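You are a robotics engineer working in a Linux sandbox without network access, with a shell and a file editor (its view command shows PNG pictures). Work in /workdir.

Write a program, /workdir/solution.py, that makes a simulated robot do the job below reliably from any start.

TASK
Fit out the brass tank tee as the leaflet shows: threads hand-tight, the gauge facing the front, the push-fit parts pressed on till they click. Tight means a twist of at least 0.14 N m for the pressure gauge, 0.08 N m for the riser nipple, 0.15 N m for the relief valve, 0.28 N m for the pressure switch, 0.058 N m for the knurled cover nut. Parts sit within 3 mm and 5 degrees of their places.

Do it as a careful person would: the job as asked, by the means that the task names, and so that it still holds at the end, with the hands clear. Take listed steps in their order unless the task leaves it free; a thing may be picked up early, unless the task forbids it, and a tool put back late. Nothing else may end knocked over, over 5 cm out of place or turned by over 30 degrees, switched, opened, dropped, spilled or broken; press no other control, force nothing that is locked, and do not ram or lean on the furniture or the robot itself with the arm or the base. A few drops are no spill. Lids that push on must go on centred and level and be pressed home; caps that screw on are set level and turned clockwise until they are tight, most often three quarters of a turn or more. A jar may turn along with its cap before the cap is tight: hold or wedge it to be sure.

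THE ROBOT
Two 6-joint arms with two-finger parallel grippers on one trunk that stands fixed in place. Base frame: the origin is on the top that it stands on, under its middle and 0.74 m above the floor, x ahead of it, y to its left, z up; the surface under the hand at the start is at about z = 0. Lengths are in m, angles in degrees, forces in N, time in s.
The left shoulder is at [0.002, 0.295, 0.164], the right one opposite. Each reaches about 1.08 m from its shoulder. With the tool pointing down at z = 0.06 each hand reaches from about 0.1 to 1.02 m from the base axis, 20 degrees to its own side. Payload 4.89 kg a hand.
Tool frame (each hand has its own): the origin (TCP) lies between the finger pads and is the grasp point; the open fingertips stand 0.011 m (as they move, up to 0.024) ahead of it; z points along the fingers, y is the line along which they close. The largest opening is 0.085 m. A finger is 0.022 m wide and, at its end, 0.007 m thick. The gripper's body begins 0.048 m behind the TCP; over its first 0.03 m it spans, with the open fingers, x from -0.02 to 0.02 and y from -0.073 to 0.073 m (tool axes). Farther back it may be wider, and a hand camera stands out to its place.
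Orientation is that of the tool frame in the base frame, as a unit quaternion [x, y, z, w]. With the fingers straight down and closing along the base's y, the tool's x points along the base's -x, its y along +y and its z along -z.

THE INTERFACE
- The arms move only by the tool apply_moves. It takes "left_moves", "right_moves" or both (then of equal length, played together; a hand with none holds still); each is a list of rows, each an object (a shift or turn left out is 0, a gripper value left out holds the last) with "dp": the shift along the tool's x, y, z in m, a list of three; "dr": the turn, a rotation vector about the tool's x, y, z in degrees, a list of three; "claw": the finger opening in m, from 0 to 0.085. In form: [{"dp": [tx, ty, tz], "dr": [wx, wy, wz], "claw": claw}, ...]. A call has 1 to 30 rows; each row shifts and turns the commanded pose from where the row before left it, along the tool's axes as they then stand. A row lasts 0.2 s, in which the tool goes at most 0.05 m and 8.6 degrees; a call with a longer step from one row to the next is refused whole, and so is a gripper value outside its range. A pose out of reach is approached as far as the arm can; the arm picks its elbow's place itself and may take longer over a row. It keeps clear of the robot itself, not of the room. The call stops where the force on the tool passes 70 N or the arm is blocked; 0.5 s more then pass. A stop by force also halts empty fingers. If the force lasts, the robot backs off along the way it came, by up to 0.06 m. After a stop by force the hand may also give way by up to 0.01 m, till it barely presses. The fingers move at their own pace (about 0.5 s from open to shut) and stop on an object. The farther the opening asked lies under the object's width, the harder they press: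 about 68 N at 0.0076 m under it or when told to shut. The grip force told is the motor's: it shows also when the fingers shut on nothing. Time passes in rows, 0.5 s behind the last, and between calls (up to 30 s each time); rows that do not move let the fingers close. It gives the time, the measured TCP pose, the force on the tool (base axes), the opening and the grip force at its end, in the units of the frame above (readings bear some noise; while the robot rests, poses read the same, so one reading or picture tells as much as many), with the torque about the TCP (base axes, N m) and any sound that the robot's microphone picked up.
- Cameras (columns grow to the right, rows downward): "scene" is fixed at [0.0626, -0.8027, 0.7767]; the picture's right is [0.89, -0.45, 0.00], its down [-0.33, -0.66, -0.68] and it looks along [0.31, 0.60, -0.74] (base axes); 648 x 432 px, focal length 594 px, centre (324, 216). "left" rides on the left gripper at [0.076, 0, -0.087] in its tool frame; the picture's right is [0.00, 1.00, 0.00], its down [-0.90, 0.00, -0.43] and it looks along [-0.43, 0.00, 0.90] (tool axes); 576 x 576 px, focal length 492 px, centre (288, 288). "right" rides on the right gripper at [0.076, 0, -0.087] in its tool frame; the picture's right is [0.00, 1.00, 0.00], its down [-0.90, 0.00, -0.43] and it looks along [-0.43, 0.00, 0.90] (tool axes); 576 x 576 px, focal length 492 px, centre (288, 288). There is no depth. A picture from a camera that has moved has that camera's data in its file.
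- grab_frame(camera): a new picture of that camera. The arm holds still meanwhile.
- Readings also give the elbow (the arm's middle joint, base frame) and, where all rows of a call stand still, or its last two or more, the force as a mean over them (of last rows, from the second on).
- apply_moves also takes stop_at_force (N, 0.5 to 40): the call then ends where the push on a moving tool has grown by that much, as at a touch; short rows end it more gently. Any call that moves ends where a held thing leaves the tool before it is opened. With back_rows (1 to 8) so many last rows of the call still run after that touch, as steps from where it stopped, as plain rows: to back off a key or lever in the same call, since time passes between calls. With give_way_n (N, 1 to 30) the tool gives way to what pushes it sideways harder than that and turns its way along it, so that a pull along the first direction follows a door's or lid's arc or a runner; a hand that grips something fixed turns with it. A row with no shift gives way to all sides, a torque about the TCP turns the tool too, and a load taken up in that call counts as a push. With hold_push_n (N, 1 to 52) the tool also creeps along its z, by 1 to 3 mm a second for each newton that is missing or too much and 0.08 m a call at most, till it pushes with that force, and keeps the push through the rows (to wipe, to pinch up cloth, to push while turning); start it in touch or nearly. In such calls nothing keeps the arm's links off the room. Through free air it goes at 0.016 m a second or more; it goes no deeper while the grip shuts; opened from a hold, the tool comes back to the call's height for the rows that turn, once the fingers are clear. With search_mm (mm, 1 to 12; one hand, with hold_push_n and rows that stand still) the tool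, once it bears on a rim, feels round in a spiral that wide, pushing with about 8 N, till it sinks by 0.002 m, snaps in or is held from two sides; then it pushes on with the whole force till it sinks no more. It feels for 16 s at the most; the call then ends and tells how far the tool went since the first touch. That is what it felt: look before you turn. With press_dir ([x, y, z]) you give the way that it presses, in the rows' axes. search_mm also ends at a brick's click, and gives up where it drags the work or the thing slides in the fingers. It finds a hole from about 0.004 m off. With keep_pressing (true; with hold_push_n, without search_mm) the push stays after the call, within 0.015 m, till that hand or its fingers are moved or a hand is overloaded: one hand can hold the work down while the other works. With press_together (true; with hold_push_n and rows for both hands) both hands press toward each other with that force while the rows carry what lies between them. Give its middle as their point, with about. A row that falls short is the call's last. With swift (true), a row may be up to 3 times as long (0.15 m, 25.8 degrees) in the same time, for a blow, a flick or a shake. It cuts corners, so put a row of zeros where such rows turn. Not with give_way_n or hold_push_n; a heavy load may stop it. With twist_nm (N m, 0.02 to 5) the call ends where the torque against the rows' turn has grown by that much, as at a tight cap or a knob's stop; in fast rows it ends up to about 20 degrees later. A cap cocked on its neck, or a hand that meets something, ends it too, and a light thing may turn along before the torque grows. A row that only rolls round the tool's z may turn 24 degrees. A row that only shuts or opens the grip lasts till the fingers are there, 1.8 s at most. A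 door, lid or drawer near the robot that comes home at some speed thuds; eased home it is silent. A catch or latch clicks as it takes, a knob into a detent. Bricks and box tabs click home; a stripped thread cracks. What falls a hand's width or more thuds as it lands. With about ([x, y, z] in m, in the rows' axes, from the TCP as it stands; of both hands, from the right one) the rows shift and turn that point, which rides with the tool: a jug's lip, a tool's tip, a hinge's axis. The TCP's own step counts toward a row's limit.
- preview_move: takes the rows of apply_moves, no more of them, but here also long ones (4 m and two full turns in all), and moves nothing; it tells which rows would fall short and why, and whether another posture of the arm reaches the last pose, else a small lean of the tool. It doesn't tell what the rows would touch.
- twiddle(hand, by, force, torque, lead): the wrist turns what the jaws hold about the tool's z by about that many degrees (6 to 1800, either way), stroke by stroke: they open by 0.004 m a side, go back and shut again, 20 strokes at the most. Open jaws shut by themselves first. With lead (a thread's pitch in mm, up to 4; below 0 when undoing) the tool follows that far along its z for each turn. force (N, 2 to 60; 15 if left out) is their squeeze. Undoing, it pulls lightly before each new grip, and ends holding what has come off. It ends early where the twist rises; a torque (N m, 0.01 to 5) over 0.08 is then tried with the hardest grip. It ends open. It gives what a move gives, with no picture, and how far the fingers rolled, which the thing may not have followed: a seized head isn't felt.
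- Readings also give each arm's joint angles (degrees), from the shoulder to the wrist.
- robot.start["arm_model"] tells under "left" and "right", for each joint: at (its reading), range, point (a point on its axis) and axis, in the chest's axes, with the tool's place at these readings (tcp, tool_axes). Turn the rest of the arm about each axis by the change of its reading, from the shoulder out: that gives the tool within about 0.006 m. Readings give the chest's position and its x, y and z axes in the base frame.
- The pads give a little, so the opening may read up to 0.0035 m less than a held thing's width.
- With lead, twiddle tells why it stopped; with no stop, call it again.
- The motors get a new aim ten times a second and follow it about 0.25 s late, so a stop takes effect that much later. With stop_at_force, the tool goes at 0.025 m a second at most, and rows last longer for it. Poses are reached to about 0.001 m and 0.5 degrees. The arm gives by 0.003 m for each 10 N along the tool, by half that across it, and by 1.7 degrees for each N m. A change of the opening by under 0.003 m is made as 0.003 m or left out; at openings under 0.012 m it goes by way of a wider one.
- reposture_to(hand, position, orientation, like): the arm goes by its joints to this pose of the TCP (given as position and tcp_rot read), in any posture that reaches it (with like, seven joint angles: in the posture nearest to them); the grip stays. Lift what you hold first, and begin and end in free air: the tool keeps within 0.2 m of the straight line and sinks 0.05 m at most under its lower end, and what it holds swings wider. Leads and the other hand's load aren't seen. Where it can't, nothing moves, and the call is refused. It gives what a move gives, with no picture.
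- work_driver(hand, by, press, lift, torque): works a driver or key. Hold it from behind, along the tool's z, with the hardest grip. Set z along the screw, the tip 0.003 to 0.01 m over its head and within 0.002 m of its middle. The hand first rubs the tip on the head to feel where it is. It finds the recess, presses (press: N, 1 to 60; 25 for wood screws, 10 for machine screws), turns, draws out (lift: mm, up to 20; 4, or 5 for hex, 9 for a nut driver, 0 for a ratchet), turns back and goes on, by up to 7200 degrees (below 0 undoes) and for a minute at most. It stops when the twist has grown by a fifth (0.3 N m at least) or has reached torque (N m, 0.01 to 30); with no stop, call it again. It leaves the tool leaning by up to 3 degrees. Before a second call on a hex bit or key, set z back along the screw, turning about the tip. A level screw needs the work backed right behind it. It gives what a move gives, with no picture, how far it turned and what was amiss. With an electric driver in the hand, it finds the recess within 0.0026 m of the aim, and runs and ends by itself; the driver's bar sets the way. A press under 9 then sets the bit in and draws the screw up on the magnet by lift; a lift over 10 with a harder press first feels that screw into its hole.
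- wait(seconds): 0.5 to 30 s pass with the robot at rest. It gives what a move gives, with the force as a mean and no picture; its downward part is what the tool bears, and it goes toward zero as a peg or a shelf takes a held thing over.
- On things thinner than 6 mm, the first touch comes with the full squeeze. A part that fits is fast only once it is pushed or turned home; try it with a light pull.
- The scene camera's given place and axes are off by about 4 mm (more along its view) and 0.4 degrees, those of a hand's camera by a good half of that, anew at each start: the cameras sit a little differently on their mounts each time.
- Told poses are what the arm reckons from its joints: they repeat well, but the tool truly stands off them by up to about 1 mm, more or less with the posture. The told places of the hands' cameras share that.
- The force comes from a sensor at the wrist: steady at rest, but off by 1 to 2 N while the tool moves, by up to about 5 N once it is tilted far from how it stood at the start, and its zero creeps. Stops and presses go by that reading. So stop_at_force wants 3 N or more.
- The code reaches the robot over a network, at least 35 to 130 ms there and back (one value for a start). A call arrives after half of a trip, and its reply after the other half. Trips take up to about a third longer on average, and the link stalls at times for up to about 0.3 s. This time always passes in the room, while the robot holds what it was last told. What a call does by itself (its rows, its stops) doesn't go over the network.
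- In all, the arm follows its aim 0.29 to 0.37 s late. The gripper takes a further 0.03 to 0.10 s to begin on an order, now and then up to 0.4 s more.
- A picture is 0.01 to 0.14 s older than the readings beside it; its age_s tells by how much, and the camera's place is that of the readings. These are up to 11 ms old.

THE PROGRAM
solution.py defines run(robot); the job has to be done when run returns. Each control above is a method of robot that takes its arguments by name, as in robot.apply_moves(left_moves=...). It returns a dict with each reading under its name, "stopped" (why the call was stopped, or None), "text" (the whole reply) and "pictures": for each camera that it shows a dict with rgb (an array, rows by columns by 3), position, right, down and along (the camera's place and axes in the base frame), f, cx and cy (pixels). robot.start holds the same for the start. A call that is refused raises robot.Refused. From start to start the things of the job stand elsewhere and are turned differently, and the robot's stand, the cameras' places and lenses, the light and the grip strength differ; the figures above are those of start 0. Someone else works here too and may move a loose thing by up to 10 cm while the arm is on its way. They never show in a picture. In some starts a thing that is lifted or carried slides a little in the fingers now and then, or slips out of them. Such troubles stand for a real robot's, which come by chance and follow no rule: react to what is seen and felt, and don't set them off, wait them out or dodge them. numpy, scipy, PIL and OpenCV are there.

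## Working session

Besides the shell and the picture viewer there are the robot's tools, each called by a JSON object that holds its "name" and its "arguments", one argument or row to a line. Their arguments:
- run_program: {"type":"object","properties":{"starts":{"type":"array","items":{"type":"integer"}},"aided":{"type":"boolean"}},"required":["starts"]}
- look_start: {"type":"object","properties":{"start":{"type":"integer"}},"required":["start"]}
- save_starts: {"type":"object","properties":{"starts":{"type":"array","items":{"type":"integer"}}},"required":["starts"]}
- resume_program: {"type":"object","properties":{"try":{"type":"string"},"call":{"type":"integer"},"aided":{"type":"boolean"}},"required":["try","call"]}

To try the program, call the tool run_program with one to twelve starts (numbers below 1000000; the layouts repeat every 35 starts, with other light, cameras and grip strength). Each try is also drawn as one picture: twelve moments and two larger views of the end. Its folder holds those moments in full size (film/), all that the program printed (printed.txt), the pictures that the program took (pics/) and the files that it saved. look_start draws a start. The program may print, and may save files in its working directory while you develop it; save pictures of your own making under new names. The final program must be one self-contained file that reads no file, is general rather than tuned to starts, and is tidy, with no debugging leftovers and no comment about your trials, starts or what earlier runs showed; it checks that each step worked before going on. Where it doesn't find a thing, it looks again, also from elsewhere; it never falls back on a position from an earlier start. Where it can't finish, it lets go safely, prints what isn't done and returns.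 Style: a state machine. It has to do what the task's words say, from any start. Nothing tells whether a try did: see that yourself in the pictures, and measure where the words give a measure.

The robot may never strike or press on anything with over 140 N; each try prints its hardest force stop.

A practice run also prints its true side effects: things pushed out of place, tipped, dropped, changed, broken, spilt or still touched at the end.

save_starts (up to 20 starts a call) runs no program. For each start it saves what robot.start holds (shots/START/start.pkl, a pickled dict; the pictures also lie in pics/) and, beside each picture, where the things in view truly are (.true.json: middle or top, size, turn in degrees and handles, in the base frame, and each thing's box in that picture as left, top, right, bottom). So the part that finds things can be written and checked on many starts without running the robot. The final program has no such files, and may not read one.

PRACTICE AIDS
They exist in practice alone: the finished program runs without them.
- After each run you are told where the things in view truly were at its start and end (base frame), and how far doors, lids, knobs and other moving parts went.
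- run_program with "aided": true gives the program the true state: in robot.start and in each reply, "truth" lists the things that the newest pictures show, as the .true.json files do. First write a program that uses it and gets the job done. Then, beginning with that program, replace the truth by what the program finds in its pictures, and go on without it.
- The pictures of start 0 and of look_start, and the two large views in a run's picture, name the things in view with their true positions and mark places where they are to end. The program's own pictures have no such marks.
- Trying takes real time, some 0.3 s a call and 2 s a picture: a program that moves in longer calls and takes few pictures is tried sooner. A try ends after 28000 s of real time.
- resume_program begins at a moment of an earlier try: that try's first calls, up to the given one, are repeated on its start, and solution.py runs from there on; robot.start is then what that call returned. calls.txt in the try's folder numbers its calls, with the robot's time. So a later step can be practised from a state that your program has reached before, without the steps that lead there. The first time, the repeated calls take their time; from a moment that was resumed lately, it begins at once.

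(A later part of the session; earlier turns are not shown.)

```bash
cd /workdir; ls; ls dev src; wc -l src/*; cat mk.sh; cat dev/psim.py; cat dev/ps.sh
```

```text
__pycache__
dev
last.sh
lg.sh
mk.sh
pics
runs
shots
solution.py
src
start0
viz
dev:
aid.py
armchk.py
b1.py
b2.py
ba.py
cal0.pkl
capture.py
carries.pkl
carries0.res
carries1.res
circ.py
col.py
det.py
dims.py
drop.py
e1.py
e2.py
e3.py
e4.py
e5.py
e6.py
e7.py
e8.py
ed.py
ev.py
exp1.py
exp_catch.py
exp_fold.py
exp_post.py
f1.py
f2.py
f3.py
f4.py
fake.py
fuzz.py
g1.py
inhand.py
lib0.py
loc.py
loc2.py
m1.py
m2.py
m3.py
m4.py
m5.py
m6.py
meas.py
mem.py
mont.py
near.py
o1.txt
o2.txt
o3.py
o4.py
off.py
off2.py
opt.py
opt2.py
ov.py
p48.py
p50.py
p51.py
p52.py
p53.py
p54.py
p55.py
p56.py
plotlay.py
ps.sh
psim.py
raw.py
rnd.py
round.py
short.py
show.py
solution_050.py
spy.py
src_v024
src_v027
src_v030
src_v038
src_v041
src_v045
src_v047
src_v050
src_v052
t1.py
t2.py
t3.py
t4.py
t5.py
t6.py
t7.py
t8.py
t9.py
tab.py
top.py
trust.py
v1.py
v2.py
v3.py
v3_0.pkl
v3_1.pkl
v4.py
v5.py
v5_0.pkl
v5_1.pkl
v5_2.pkl
v5_3.pkl
v5b.py
v6.py
v7.py
v8.py
v9.py
wrong.py
z0.txt
z1.txt

src:
a_geom.py
b_parts.py
c_arm.py
d_motion.py
e_vision.py
f_plan.py
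g_find.py
h_job.py
   241 src/a_geom.py
   119 src/b_parts.py
   108 src/c_arm.py
   297 src/d_motion.py
   322 src/e_vision.py
   178 src/f_plan.py
   186 src/g_find.py
   415 src/h_job.py
  1866 total
#!/bin/bash
cd /workdir; cat src/[a-h]_*.py "$@" > solution.py; python3 -m py_compile solution.py
"""Planning-only stand-in: kinematics and truth, no contact, no pictures.  psim.py layouts... | r<seed>..."""
import sys; sys.argv,ARGS=sys.argv[:1],sys.argv[1:]
from off2 import *
import json, traceback
NAMES={'switch cover':'cover','knurled cover nut':'nut','push-fit ball valve':'valve','push-fit end cap':'cap','leaflet':'leaflet','blue pipe stub':'pipe'}
def layout(i):
    T={}
    for f in glob.glob(f'/workdir/shots/{i}/pics/*.true.json'):
        for t in json.load(open(f))['things']:
            if t['name'] in NAMES: T[NAMES[t['name']]]=t
    p=T['pipe']['centre']; tee=shift(round((p[0]-.411)/.05)*.05+.3165,round((p[1]+.29)/.05)*.05); W={'tee':tee}
    for r,(c,slots) in RACKS.items():
        W[r]=tee@shift(.03,.29 if 'left' in r else -.29)
        for k,s in slots.items(): W[k]=W[r]@s
    for k in('cover','nut','cap'):
        if k in T: W[k]=shift(*T[k]['centre'][:2])@turn(Z,T[k]['yaw']+90)
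    t=T.get('leaflet'); W['leaflet']=shift(t['centre'][0]-.007,t['centre'][1]+.004)@turn(Z,t['yaw']+90) if t else tee@shift(.23)
    if 'valve' in T:
        t=T['valve']; rest=min(SHAPES['valve'].rests,key=lambda r:np.linalg.norm(r[2,:3]-[-.25,.97,0])); r=turn(Z,t['yaw']+90-heading(rest))@rest
        W['valve']=shift(*(t['centre'][:2]-apply(r,SHAPES['valve'].middle)[:2]))@r
    return W
def scatter(W,k,rng,rest=None,near=None,gap=.02):
    others=Shape(ROOM[1:]+[s for n,p in W.items() if n!=k for s in SHAPES[n].placed(p)]); sh=SHAPES[k]
    while True:
        xy=rng.uniform([0,-.7],[.57,.51]) if near is None else near+rng.normal(size=2)*.08
        p=shift(*xy)@turn(Z,rng.uniform(0,360))@(sh.rests[0] if rest is None else rest)
        if others.distances(apply(p,sh.corners)).min()>gap and xy[0]>-.02: W[k]=p; return
class Fake:
    class Refused(Exception): pass
    def __init__(s,i,W):
        s.start=pickle.load(open(f'/workdir/shots/{i}/start.pkl','rb')); s.r={**s.start,'text':'','stopped':None}; s.W=W; s.worst=(1,); s.arms=(999,); s.jump=(0,); s.job=None
        s.A={h:Arm(s.start['arm_model'][h],np.array(s.start['chest position'])) for h in('left','right')}; s.P={}
        for h in s.A:
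            s.P[h]=shift(*s.r[h+'_position']); s.P[h][:3,:3]=Rotation.from_quat(s.r[h+'_tcp_rot']).as_matrix()
    def put(s,h):
        old=JOINT_RANGE.copy(); JOINT_RANGE[0]-=8; JOINT_RANGE[1]+=8; q=s.A[h].solve(s.P[h])[0]; JOINT_RANGE[:]=old
        assert not np.isnan(q).any(),'unreachable'
        s.jump=max(s.jump,(round(np.abs(q-s.A[h].joints(s.r[h+'_joint angles'])).max()),s.job and s.job.now)) if s.job and s.job.now!='look_around' else s.jump
        s.r[h+'_joint angles']=s.A[h].reading(q).tolist(); s.r[h+'_position']=s.P[h][:3,3].tolist(); s.r[h+'_tcp_rot']=Rotation.from_matrix(s.P[h][:3,:3]).as_quat().tolist(); return q
    def reposture_to(s,hand,position,like,orientation):
        s.P[hand]=shift(*position); s.P[hand][:3,:3]=Rotation.from_quat(orientation).as_matrix(); s.put(hand); return dict(s.r)
    def apply_moves(s,**k):
        for h in s.A:
            Q=[]; rows=k.get(h+'_moves') or []
            for r in rows:
                dp,dr=np.array(r.get('dp',[0,0,0.])),np.array(r.get('dr',[0,0,0.]))
                if np.linalg.norm(dp)>.05 or np.linalg.norm(dr)>(24 if np.abs(dr[:2]).max()<1e-3 else 8.6): raise s.Refused(f'long row {dp} {dr}')
                s.P[h]=s.P[h]@shift(*dp)@turn(dr,1); s.r['t']+=.2
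                if 'claw' in r: s.r[h+'_grip_width']=r['claw']
                elif r: Q.append(s.put(h))
            if Q and s.job:
                hand=next(x for x in s.job.cell.hands if x.name==h); me=s.job.steps and s.job.step.part
                O=Shape(ROOM+[x for n,p in s.W.items() if not(n==me and s.job.plan) for x in SHAPES[n].placed(p)]); c,r=hand.balls(Q); c,r=c[:,8:],r[8:]
                d=O.distances(c.reshape(-1,3)).min(0).reshape(len(Q),-1)-r
                c2,r2=hand.other.balls(hand.other.joints); s.arms=min(s.arms,(round((np.linalg.norm(c[:,:,None]-c2[0],axis=3)-r[:,None]-r2).min()*1000),s.job.now,me)) if s.job.now!='look_around' else s.arms
                w=np.unravel_index(d.argmin(),d.shape); s.worst=min(s.worst,(round(d.min(),4),s.job.now,me,h,int(w[1])+8,c[w].round(2).tolist()))
        s.r['t']+=.5; return dict(s.r)
class Pic(View):
    def __init__(s,hand,data=None): super().__init__(hand,hand.joints)
    def likeness(s,*a): return 1
    confirms=likeness
def f_locate(cell,thing,rests,yaws=None,shape=None,album=None,distances=None,likely=()):
    shape=shape or thing.shape; pose=cell.robot.W[thing.name]; pts=apply(pose,shape.skin(shape.size/7)[0])
    close=m.look(cell,pts[pts[:,2]>.004],np.clip(1.15*shape.size,.22,.6),cell.scenery(thing)); thing.pose=pose
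    if close is None: raise Setback(f'no look at {thing.name}')
    thing.sure=True; thing.seen=close; return True
m.Picture,m.locate,m.track,m.refit=Pic,f_locate,lambda *a:0,lambda sh,p,*a:p
m.fit_in_hand=lambda sh,hold,pic,o:pic.hand.measured@hold
m.fit_heading=m.fit_label=m.fit=lambda sh,p,*a:p; Pic.support=lambda *a:1
m.calibrate=lambda hand:hand.cell.things['tee'].pose
LOGS=[]; m.print=lambda t:LOGS.append(t)
class J(Job):
    def take(s,hold,width): s.hand.grip(width); s.thing.hold,s.hand.load=hold,s.thing
    def let_go(s,pose): super().let_go(pose); s.cell.robot.W[s.step.part]=pose
    def lower(s): s.hand.line(s.plan.goal@inverse(s.thing.hold)); s.hand.clicked=True
    def start_thread(s): s.lower(); s.turn_part(14,2,1); s.regrip(s.held[:2,3],1); s.turn_part(ROLL_END-s.hand.joints[5],8,1); s.regrip(s.held[:2,3],1); s.turn_part(s.lag%(s.step.repeat or 1)+.1,8,1); return s.release
    def shove(s): LOGS.append(f'[{s.step.part} {s.hand.name[0]} shove {(s.plan.goal-s.thing.pose)[:2,3].round(2)}]'); r=super().shove(); s.cell.robot.W[s.step.part]=s.plan.goal; return r
    def pick(s):
        lean=round(np.degrees(np.arccos(-(s.thing.pose@s.plan.grip)[2,2].clip(-1,1))))
        if lean or not s.plan.final: LOGS.append(f"[{s.step.part} {s.hand.name[0]}{'' if s.plan.final else ' move'} {lean}]")
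        return super().pick()
    def run(s):
        state=s.look_around; s.slow=(0,)
        while state:
            s.now=state.__name__; t=time.time()
            try: state=state()
            except Setback as e:
                LOGS.append(f'{s.step.part}/{s.now}: {e}'); s.tries[s.step.part]+=1
                if os.environ.get('HALT'): raise
                state=s.recover if s.tries[s.step.part]<m.PATIENCE+3 else s.finish
            if s.now!='look_around': s.slow=max(s.slow,(round(time.time()-t),s.now))
m.PATIENCE=5
def play(i,W):
    LOGS.clear(); r=Fake(i,W); t=time.time(); r.job=job=J(r); globals()['JOB']=job
    try: job.run()
    except AssertionError as e: LOGS.append(f'{job.now} {job.step.part} {e}')
    out=[l for k,l in enumerate(LOGS) if l not in LOGS[:k] and not l.startswith('All')]
    return f"t{r.r['t']:.0f} cpu{time.time()-t:.0f}"+(f' slow{job.slow}' if job.slow[0]>6 else '')+(f' gap{r.worst}' if r.worst[0]<-.0005 and r.worst[1]!='look_around' else '')+(f' arms{r.arms}' if r.arms[0]<27 else '')+(f' jump{r.jump}' if r.jump[0]>24 else '')+' '+' '.join(out)
def world(a):
    rng=np.random.default_rng(int(a.lstrip('r'))); i=int(a.lstrip('r'))%35; W=layout(i)
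    for k in('cover','nut','cap','valve'):
        if k not in W or a[0]=='r': scatter(W,k,rng,SHAPES[k].rests[1] if k=='valve' else None,gap=.04)
    return i,W
if __name__=='__main__':
    for a in ARGS: print(a,play(*world(a)),flush=True)
#!/bin/bash
# ps.sh layouts...   (two at a time)
cd /workdir/dev; printf "%s\n" "$@" | xargs -P2 -n1 python3 psim.py 2>&1 | sort -V | uniq | tail -${N:-36} | sed -E 's/Not done.*/FAIL/; s/np.float64//; s/ for the (left|right) arm//g; s/\[valve . move 30\]//' | cut -c1-${W:-260}
```

```bash
cd /workdir; sed -i 's/Pic,f_locate,lambda \*a:0,lambda sh,p,\*a:p/Pic,f_locate,lambda cell,thing,hand:Pic(hand),lambda sh,p,*a:p/' dev/psim.py; ./mk.sh; (dev/ps.sh $(seq 0 34) > /tmp/ps.out 2>&1 &) ; cat src/h_job.py
```

```text
# ---------------------------------------------------------------- the job

PATIENCE = 24      # fresh starts with one part after which the job is given up
HOVER = 0.07       # height over its goal to which a part is brought
ASKEW = 3          # so far from its heading, a part is worth putting right
MOST_ASKEW = 4     # and so far it may stand at the most
ROLL_END = 166     # the wrist turns this far either way
PRESS_OPENING = {'valve': 0.019, 'pipe': 0.011, 'cap': 0.0}


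class Job:
    """The state machine. Each state returns the next; a Setback leads to recover."""

    def __init__(self, robot):
        self.cell, self.steps, self.tries = Cell(robot), list(STEPS), Counter()
        self.album = [Picture(hand, robot.start['pictures'][hand.name]) for hand in self.cell.hands]
        self.plan, self.surveyed, self.fitted = None, False, []
        self.tried = []    # hands and tool poses with which the part has been tried
        self.unloaded = 0  # the torque reading with open fingers

    @property
    def step(self):
        return self.steps[0]

    @property
    def thing(self):
        return self.cell.things[self.step.part]

    @property
    def seat(self):
        return self.cell.things[self.step.base].pose @ shift(*self.step.seat)

    @property
    def hand(self):
        return self.plan.hand

    @property
    def held(self):
        return self.hand.measured @ self.thing.hold

    @property
    def height(self):
        return self.held[2, 3] - self.plan.goal[2, 3]

    @property
    def lag(self):
        """The clockwise turn, from -15 degrees on, that brings the held part round to its heading."""
        return (heading(self.held) - heading(self.plan.goal) + 15) % (self.step.repeat or 360) - 15

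    @property
    def give(self):
        """The sideways shift that eases the force on the hand."""
        return 0.00008 * np.clip(self.hand.reading('ft_force')[:2], -10, 10)

    @property
    def askew(self):
        """By how many degrees the part stands turned from its heading."""
        return self.step.repeat and abs(wrap(heading(self.thing.pose) - heading(self.seat), self.step.repeat))

    def run(self):
        state = self.look_around
        while state:
            try:
                state = state()
            except Setback as setback:
                print(f'{self.step.title}: {setback}')
                self.tries[self.step.part] += 1
                state = self.recover if self.tries[self.step.part] < PATIENCE + 6 else self.finish

    # ------------------------------------------------------------ states

    def look_around(self):
        for hand in self.cell.hands:
            hand.grip(0.085)
            hand.unfold()
            hand.park()
        survey(self.cell, self.album)
        self.surveyed = True
        for thing in sorted(self.cell.things.values(), key=lambda thing: -thing.shape.size):
            if thing.pose is None:
                with suppress(Setback):
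                    locate(self.cell, thing, usual_rests(self.cell, thing), album=self.album, distances=[0.52])
        return self.find

    def find(self):
        self.plan, thing = None, self.thing
        if self.tries[self.step.part] >= PATIENCE:
            return self.finish
        if self.step in self.fitted:
            return self.inspect
        fell_on = thing.fell is not None and np.linalg.norm(thing.fell[:2] - self.seat[:2, 3]) < 0.03
        likely = [shift(z=0.004) @ self.seat @ turn(Z, yaw) for yaw in range(0, self.step.repeat or 1, 20) if fell_on]
        searches = [usual_rests] if thing.fell is None else [usual_rests, propped_rests]
        if not thing.sure and not any(locate(self.cell, thing, rests(self.cell, thing), likely=likely) for rests in searches):
            self.tries[self.step.part] += 5
            thing.fell = self.cell.things['tee'].pose[:3, 3] + self.cell.dice.normal(size=3) * [0.1, 0.3, 0]
            raise Setback('it was not found')
        leaflet = self.cell.things['leaflet']
        if thing.fell is not None and leaflet.shape.distances(apply(inverse(leaflet.pose), thing.skin)).min() < 0.03:
            locate(self.cell, leaflet, leaflet.shape.rests[:1], FACING, distances=())  # the part may have knocked it
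        if not self.cell.jolted:
            return self.choose_grip
        self.steps[:0] = [step for step in self.fitted if step.repeat and all(other.base != step.part for other in self.fitted)]
        self.cell.jolted = False
        return self.find

    def inspect(self):
        """See whether a fitted part has been knocked round; if so, take hold of it again."""
        self.see_heading(self.front_view())
        if self.askew > ASKEW:
            self.plan = next(fitting_plans(self.cell, self.step, self.seat), None)
            if self.plan and self.tries[self.step.part] < 3:
                return self.pick
        if self.askew > MOST_ASKEW:
            print(f'{self.step.title}: it has been knocked round, and is left so')
            self.fitted.remove(self.step)
        return self.go_on

    def choose_grip(self):
        """Take the part to fit it, or else to move it to a free spot. Shove it where no grip serves, and after every third that failed."""
        cell, step, skin = self.cell, self.step, self.thing.skin
        grips, shoves = chain(fitting_plans(cell, step, self.seat), moving_plans(cell, step)), shoving_plans(cell, step)
        failures = sum(np.linalg.norm(skin - pose[:3, 3], axis=1).min() < 0.03 for _, pose in self.tried)
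        for plan in chain(shoves, grips) if failures % 4 == 3 else chain(grips, shoves):
            errors = [deviation(pose, self.thing.pose @ plan.grip) for hand, pose in self.tried if hand is plan.hand]
            if all(np.linalg.norm(error[:3]) > 0.013 or np.linalg.norm(error[3:]) > 25 for error in errors):
                self.plan = plan
                return self.pick if plan.width else self.shove
        self.thing.sure, self.tried = False, []
        raise Setback('no grip reaches it')

    def pick(self):
        hand, thing, plan = self.hand, self.thing, self.plan
        planned = thing.pose @ plan.grip
        self.tried.append((hand, planned))
        hand.grip(plan.opening)
        hand.travel(planned @ shift(z=-APPROACH), [planned])
        for _ in range(2):
            track(self.cell, thing, hand)
            error = deviation(planned, thing.pose @ plan.grip)
            if np.linalg.norm(error[:3]) > 0.006 or np.linalg.norm(error[3:]) > 10:
                raise Setback('it has moved')
            stopped = hand.line(thing.pose @ plan.grip, 0.005, stop_at_force=8)
            short = deviation(hand.pose, thing.pose @ plan.grip)[:3]
            if stopped and np.linalg.norm(short) > 0.007:
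                thing.sure = False
                raise Setback(f'the fingers did not get round it: {stopped}')
            if stopped:
                break
        self.take(shift(z=short[2]) @ inverse(plan.grip), plan.width)
        if self.lift(12):
            return self.carry
        if not plan.final or np.linalg.norm(thing.pose[:3, 3] - plan.goal[:3, 3]) > 0.01:
            raise Setback('it is stuck')
        return self.tighten if self.step.joint == 'thread' else self.swivel

    def shove(self):
        hand, thing, start = self.hand, self.thing, self.thing.pose @ self.plan.grip
        self.tried.append((hand, start))
        hand.park()
        hand.grip(0)
        hand.travel(start @ shift(z=-APPROACH), [start, self.plan.goal @ self.plan.grip])
        thing.sure = False
        if hand.line(start, 0.005, stop_at_force=6) or hand.line(self.plan.goal @ self.plan.grip, 0.005, stop_at_force=8):
            raise Setback('the fingers met something')
        self.cell.bad_spots.append(thing.skin.mean(0))
        thing.pose, thing.fell = self.plan.goal, self.plan.goal[:3, 3]
        hand.withdraw()
        hand.grip(0.085)
        self.tries[self.step.part] += 1
        return self.find

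    def carry(self):
        """Bring the part over its goal, and see how it sits in the fingers."""
        hand, thing, shape = self.hand, self.thing, self.thing.shape
        tool = self.plan.goal @ inverse(thing.hold)
        hand.travel(shift(z=HOVER) @ tool, [shift(z=up) @ tool @ turn(Z, roll) for up, roll in product((0, HOVER), range(0, 360, 45))])
        picture, others = Picture(hand), self.cell.scenery()
        pose = fit_in_hand(shape, thing.hold, picture, others)
        if self.plan.final and self.step.jaws == DODECAGON:  # it can roll from flat to flat
            pose = fit_heading(shape, pose, picture, others, ROLLED, 30)
        if self.plan.final and not picture.confirms(shape, pose, others):
            raise Setback('it does not sit right in the fingers')
        thing.hold = inverse(hand.measured) @ pose
        hand.line(shift(z=0.05) @ self.plan.goal @ inverse(thing.hold), 0.01)
        if not self.plan.final:
            return self.set_down
        return self.start_thread if self.step.joint == 'thread' else self.slide_on

    def set_down(self):
        self.lower()
        if self.height > 0.006:
            self.push(5, True)
        self.let_go(self.plan.goal)
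        self.hand.withdraw()
        track(self.cell, self.thing, self.hand)
        self.tries[self.step.part] += 1
        return self.find

    def slide_on(self):
        """Lower the part over what takes it, and feel round for the way on if it bears on the rim."""
        self.hand.clicked = False
        self.lower()
        if self.height > (0.012 if self.step.joint == 'push' else 0.003):
            self.push(15 if self.step.joint == 'push' else 8, True)
        if self.height > 0.012:
            raise self.refusal('it does not go on')
        if self.step.repeat and abs(self.lag) > 1:
            self.turn_part(self.lag, 1.5, 0.4)
        return self.press if self.step.joint == 'push' else self.release

    def start_thread(self):
        """Press the part into the mouth of its thread, give it a first twist and try it with a pull; search if it comes free."""
        hand, step = self.hand, self.step
        entry = shift(z=0.028) @ self.plan.goal @ inverse(self.thing.hold)
        for search in (False, True):
            hand.line(entry, 0.015)
            self.push(8, search)
            if self.height < 0.02 and not self.turn_part(14, 2, 0.3) and not self.lift(18, 0.005):
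                self.thing.hold = inverse(hand.pose) @ shift(z=step.turns * step.pitch - self.height) @ self.held
                self.thing.pose = self.held
                return self.tighten
        raise self.refusal('its thread did not catch')

    def tighten(self):
        """Turn stroke by stroke, slowly wherever the thread may end; from a stop on, by degrees till the twist stays up."""
        hand, step, foot, creeping = self.hand, self.step, self.held[:2, 3], 0
        if step not in self.fitted:
            self.regrip(foot, 1)
        for _ in range(120):
            if hand.joints[5] > ROLL_END - 4:
                self.regrip(foot, 1)
            if creeping:
                self.turn_part(3 if step.part == 'nut' else 0.6, 3, 1.0)
                creeping -= 1
            else:
                lag = self.lag + (step.repeat or 360) * (self.lag < -10)
                degrees, stride = (360, 5) if step.part == 'nut' else (lag + 13, 1.2) if lag < 27 else (lag - 22, 8)
                creeping = 20 * bool(self.turn_part(min(ROLL_END - hand.joints[5], degrees), stride, 0.7 * step.twist))
                foot = foot + self.give
            if hand.reading('moment')[2] - self.unloaded > step.twist * (1.5 if step.repeat and self.lag > 1 else 1):
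                return self.unscrew if step.repeat and abs(self.lag) > ASKEW and step not in self.fitted else self.release
        raise Setback('it did not come tight')

    def unscrew(self):
        """Take out a part that has come tight facing the wrong way, so that it can be started anew."""
        foot = self.held[:2, 3]
        for _ in range(2 * self.step.turns + 3):
            self.regrip(foot, -1)
            self.turn_part(-ROLL_END - self.hand.joints[5], 3, 2 * self.step.twist)
            foot = foot + self.give
            if self.lift(12):
                self.tries[self.step.part] += 1
                return self.carry if self.tries[self.step.part] < PATIENCE else self.recover
        raise Setback('it does not come out again')

    def press(self):
        """Let go and push on the part's top with the fingertips till it clicks."""
        hand, goal, opening = self.hand, self.plan.goal, PRESS_OPENING[self.step.part]
        top = self.thing.shape.corners[:, 2].max()
        tool = shift(*self.held[:2, 3], goal[2, 3]) @ grasp(top + fingertip(opening), heading(hand.pose))
        self.let_go(goal)
        hand.line(shift(z=0.014) @ tool)
        hand.grip(opening)
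        hand.line(shift(z=-0.006) @ tool, 0.002, stop_at_force=4)
        for force in (25, 38, 50, 52):
            if not hand.clicked:
                hand.follow([hand.pose] * 8, hold_push_n=force)
        hand.line(shift(z=0.02) @ tool)
        if not hand.clicked:
            raise self.refusal('it did not click')
        return self.release

    def swivel(self):
        """Bring a part that is on round to its heading; if it won't turn, pull it off to put it on anew."""
        stuck = self.askew and self.turn_part(wrap(self.lag), 1.5, 0.6)
        if stuck and self.askew > ASKEW and self.step not in self.fitted and self.lift(40):
            return self.carry
        return self.release

    def release(self):
        self.let_go(self.plan.goal)
        self.hand.line(shift(z=0.075) @ self.hand.pose, 0.02)
        return self.check

    def check(self):
        """See that the part sits in its place and faces the right way."""
        thing, foot, others = self.thing, self.plan.goal[:3, 3], self.cell.scenery(self.thing)
        picture = track(self.cell, thing, self.hand)
        seated = fit(thing.shape, self.plan.goal, [picture], others, SEATED, 0.003)
        if picture.support(thing.shape, seated, others) > 0.88 * picture.support(thing.shape, thing.pose, others):
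            thing.pose = seated
        if self.step.repeat:
            self.see_heading(self.step.part == 'valve' and self.front_view() or picture)
        if np.linalg.norm(thing.pose[:3, 3] - foot) > 0.004:
            raise Setback('it does not sit in its place')
        thing.pose = shift(*foot) @ turn(Z, heading(thing.pose))
        if self.askew > MOST_ASKEW and self.tries[self.step.part] < PATIENCE / 2:
            raise Setback('it faces the wrong way')
        self.fitted += [self.step] * (self.step not in self.fitted)
        return self.go_on

    def go_on(self):
        self.tries[self.steps.pop(0).part], self.tried = 0, []
        return self.find if self.steps else self.finish

    def recover(self):
        """Leave a held part where it is fast; else, by turns, try again with it or take it back. Then draw the hand away."""
        tries = self.tries[self.step.part]
        if self.plan and self.hand.load:
            self.cell.bad_spots.append(self.plan.goal[:3, 3])
            if self.hand.pose[2, 3] < self.plan.goal[2, 3] + self.step.hold + 0.06 and not self.lift(20):
                self.let_go(self.held)
            else:
                if tries % 2 == 0 or tries >= PATIENCE or self.held[2, 2] < -0.9:
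                    self.plan.goal, self.plan.final = self.thing.pose, False
                return self.carry
        if self.plan:
            self.hand.grip(max(self.plan.opening, self.hand.opening + 0.012 * (self.hand.reading('grasp_force') > 5)))
            if min(np.linalg.norm((self.hand.pose - place)[:3, 3]) for place in (self.thing.pose, self.plan.goal)) < 0.15:
                self.hand.withdraw()
        if self.surveyed:
            return self.find
        return self.look_around if tries < 3 else self.finish

    def finish(self):
        for hand in self.cell.hands:
            with suppress(Setback):
                if hand.load:
                    hand.line(shift(z=-hand.pose[2, 3]) @ hand.pose, 0.005, stop_at_force=4)
                    self.let_go(self.held)
                    hand.withdraw()
                hand.park()
        missing = [step.title for step in STEPS if step not in self.fitted]
        print('Not done: ' + ', '.join(missing) if missing else 'All parts are fitted.')

    # ------------------------------------------------------------ what the states do with the hand

    def refusal(self, why):
        """The setback for a part that won't go on. If it has fallen and its ends look alike, it is taken to be upside down."""
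        thing = self.thing
        if thing.fell is not None and thing.shape.plain:
            over = shift(z=thing.shape.corners[:, 2].max()) @ turn(X, 180)
            thing.pose, thing.hold = thing.pose @ over, None if thing.hold is None else thing.hold @ over
        return Setback(why)

    def front_view(self):
        return look(self.cell, self.thing.skin, 0.22, self.cell.scenery(self.thing), yaws=range(-60, 61, 30))

    def see_heading(self, picture):
        thing, others = self.thing, self.cell.scenery(self.thing)
        if picture and thing.shape.labelled:
            thing.pose = fit_label(thing.shape, fit(thing.shape, thing.pose, [picture], others, SEATED, 0.003), picture, others)
        elif picture:
            thing.pose = fit_heading(thing.shape, thing.pose, picture, others, SEATED, self.step.repeat // 2)

    def take(self, hold, width):
        self.unloaded = self.hand.reading('moment')[2]
        self.hand.grip(0)
        if abs(self.hand.opening - width) > 0.004:
            self.thing.sure = False
            raise Setback('the fingers did not get it')
        self.thing.hold, self.hand.load = hold, self.thing

    def let_go(self, pose):
        self.thing.pose, self.thing.hold, self.hand.load = pose, None, None
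        self.hand.grip(opened(self.plan.width))

    def lift(self, force, further=0.06):
        """Raise the held part, gently at first. Returns False if it holds fast against that force."""
        if self.hand.line(shift(z=0.009 + 0.0006 * force) @ self.hand.pose, 0.002, stop_at_force=force):
            return False
        self.hand.line(shift(z=further) @ self.hand.pose, 0.02)
        return True

    def lower(self):
        """Feel the held part down onto its goal."""
        tool = self.plan.goal @ inverse(self.thing.hold)
        stopped = self.hand.line(shift(z=-0.012) @ tool, 0.0025, stop_at_force=4) or 'it met nothing'
        if 'force' not in stopped:
            raise Setback(f'it did not come down on its place: {stopped}')

    def push(self, force, search):
        """Press the held part straight down, with or without feeling round for the way in."""
        options = {'hold_push_n': force, 'press_dir': (-self.hand.pose[2, :3]).tolist(), **({'search_mm': 4} if search else {})}
        self.hand.follow([self.hand.pose] * (3 if search else 16), **options)

    def turn_part(self, degrees, stride, twist):
        """Turn the held part clockwise along its thread, till the torque has grown by twist. Returns why it was stopped, or None."""
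        axis, tool = self.hand.pose @ self.thing.hold, inverse(self.thing.hold)
        angles = np.linspace(0, degrees, int(np.ceil(abs(degrees) / stride)) + 1)[1:]
        poses = [axis @ shift(z=-self.step.pitch * angle / 360) @ turn(Z, -angle) @ tool for angle in angles]
        return self.hand.follow(poses, twist_nm=max(twist, 0.1))

    def regrip(self, foot, sense):
        """Open, roll the wrist back against the sense of turning to where the part can be held again, and shut on its axis."""
        hand, step = self.hand, self.step
        rise = np.clip((hand.pose @ self.thing.hold - self.plan.goal)[2, 3], 0, step.turns * step.pitch)
        part = shift(*foot, self.plan.goal[2, 3] + rise) @ turn(Z, heading(self.held))
        yaw = min(step.jaws or range(0, 360, 2), key=lambda yaw: abs(wrap(heading(part) + yaw - heading(hand.pose))))
        back = sense * hand.joints[5] + ROLL_END
        back = sense * (back - back % (360 // len(step.jaws) if step.jaws else 1))
        lift = 0.032 * (step.part == 'switch')
        self.thing.pose, self.thing.hold, hand.load = part, None, None
        hand.grip(0.07 if step.jaws == FLATS else step.width + 0.014)
        hand.line(shift(z=lift) @ part @ grasp(step.hold, yaw))
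        hand.follow([hand.pose @ turn(Z, -angle) for angle in np.linspace(0, back, int(abs(back) / 20) + 2)[1:]])
        hand.line(part @ grasp(step.hold, yaw + back))
        self.take(inverse(grasp(step.hold, yaw + back)), step.width)


def run(robot):
    Job(robot).run()
```

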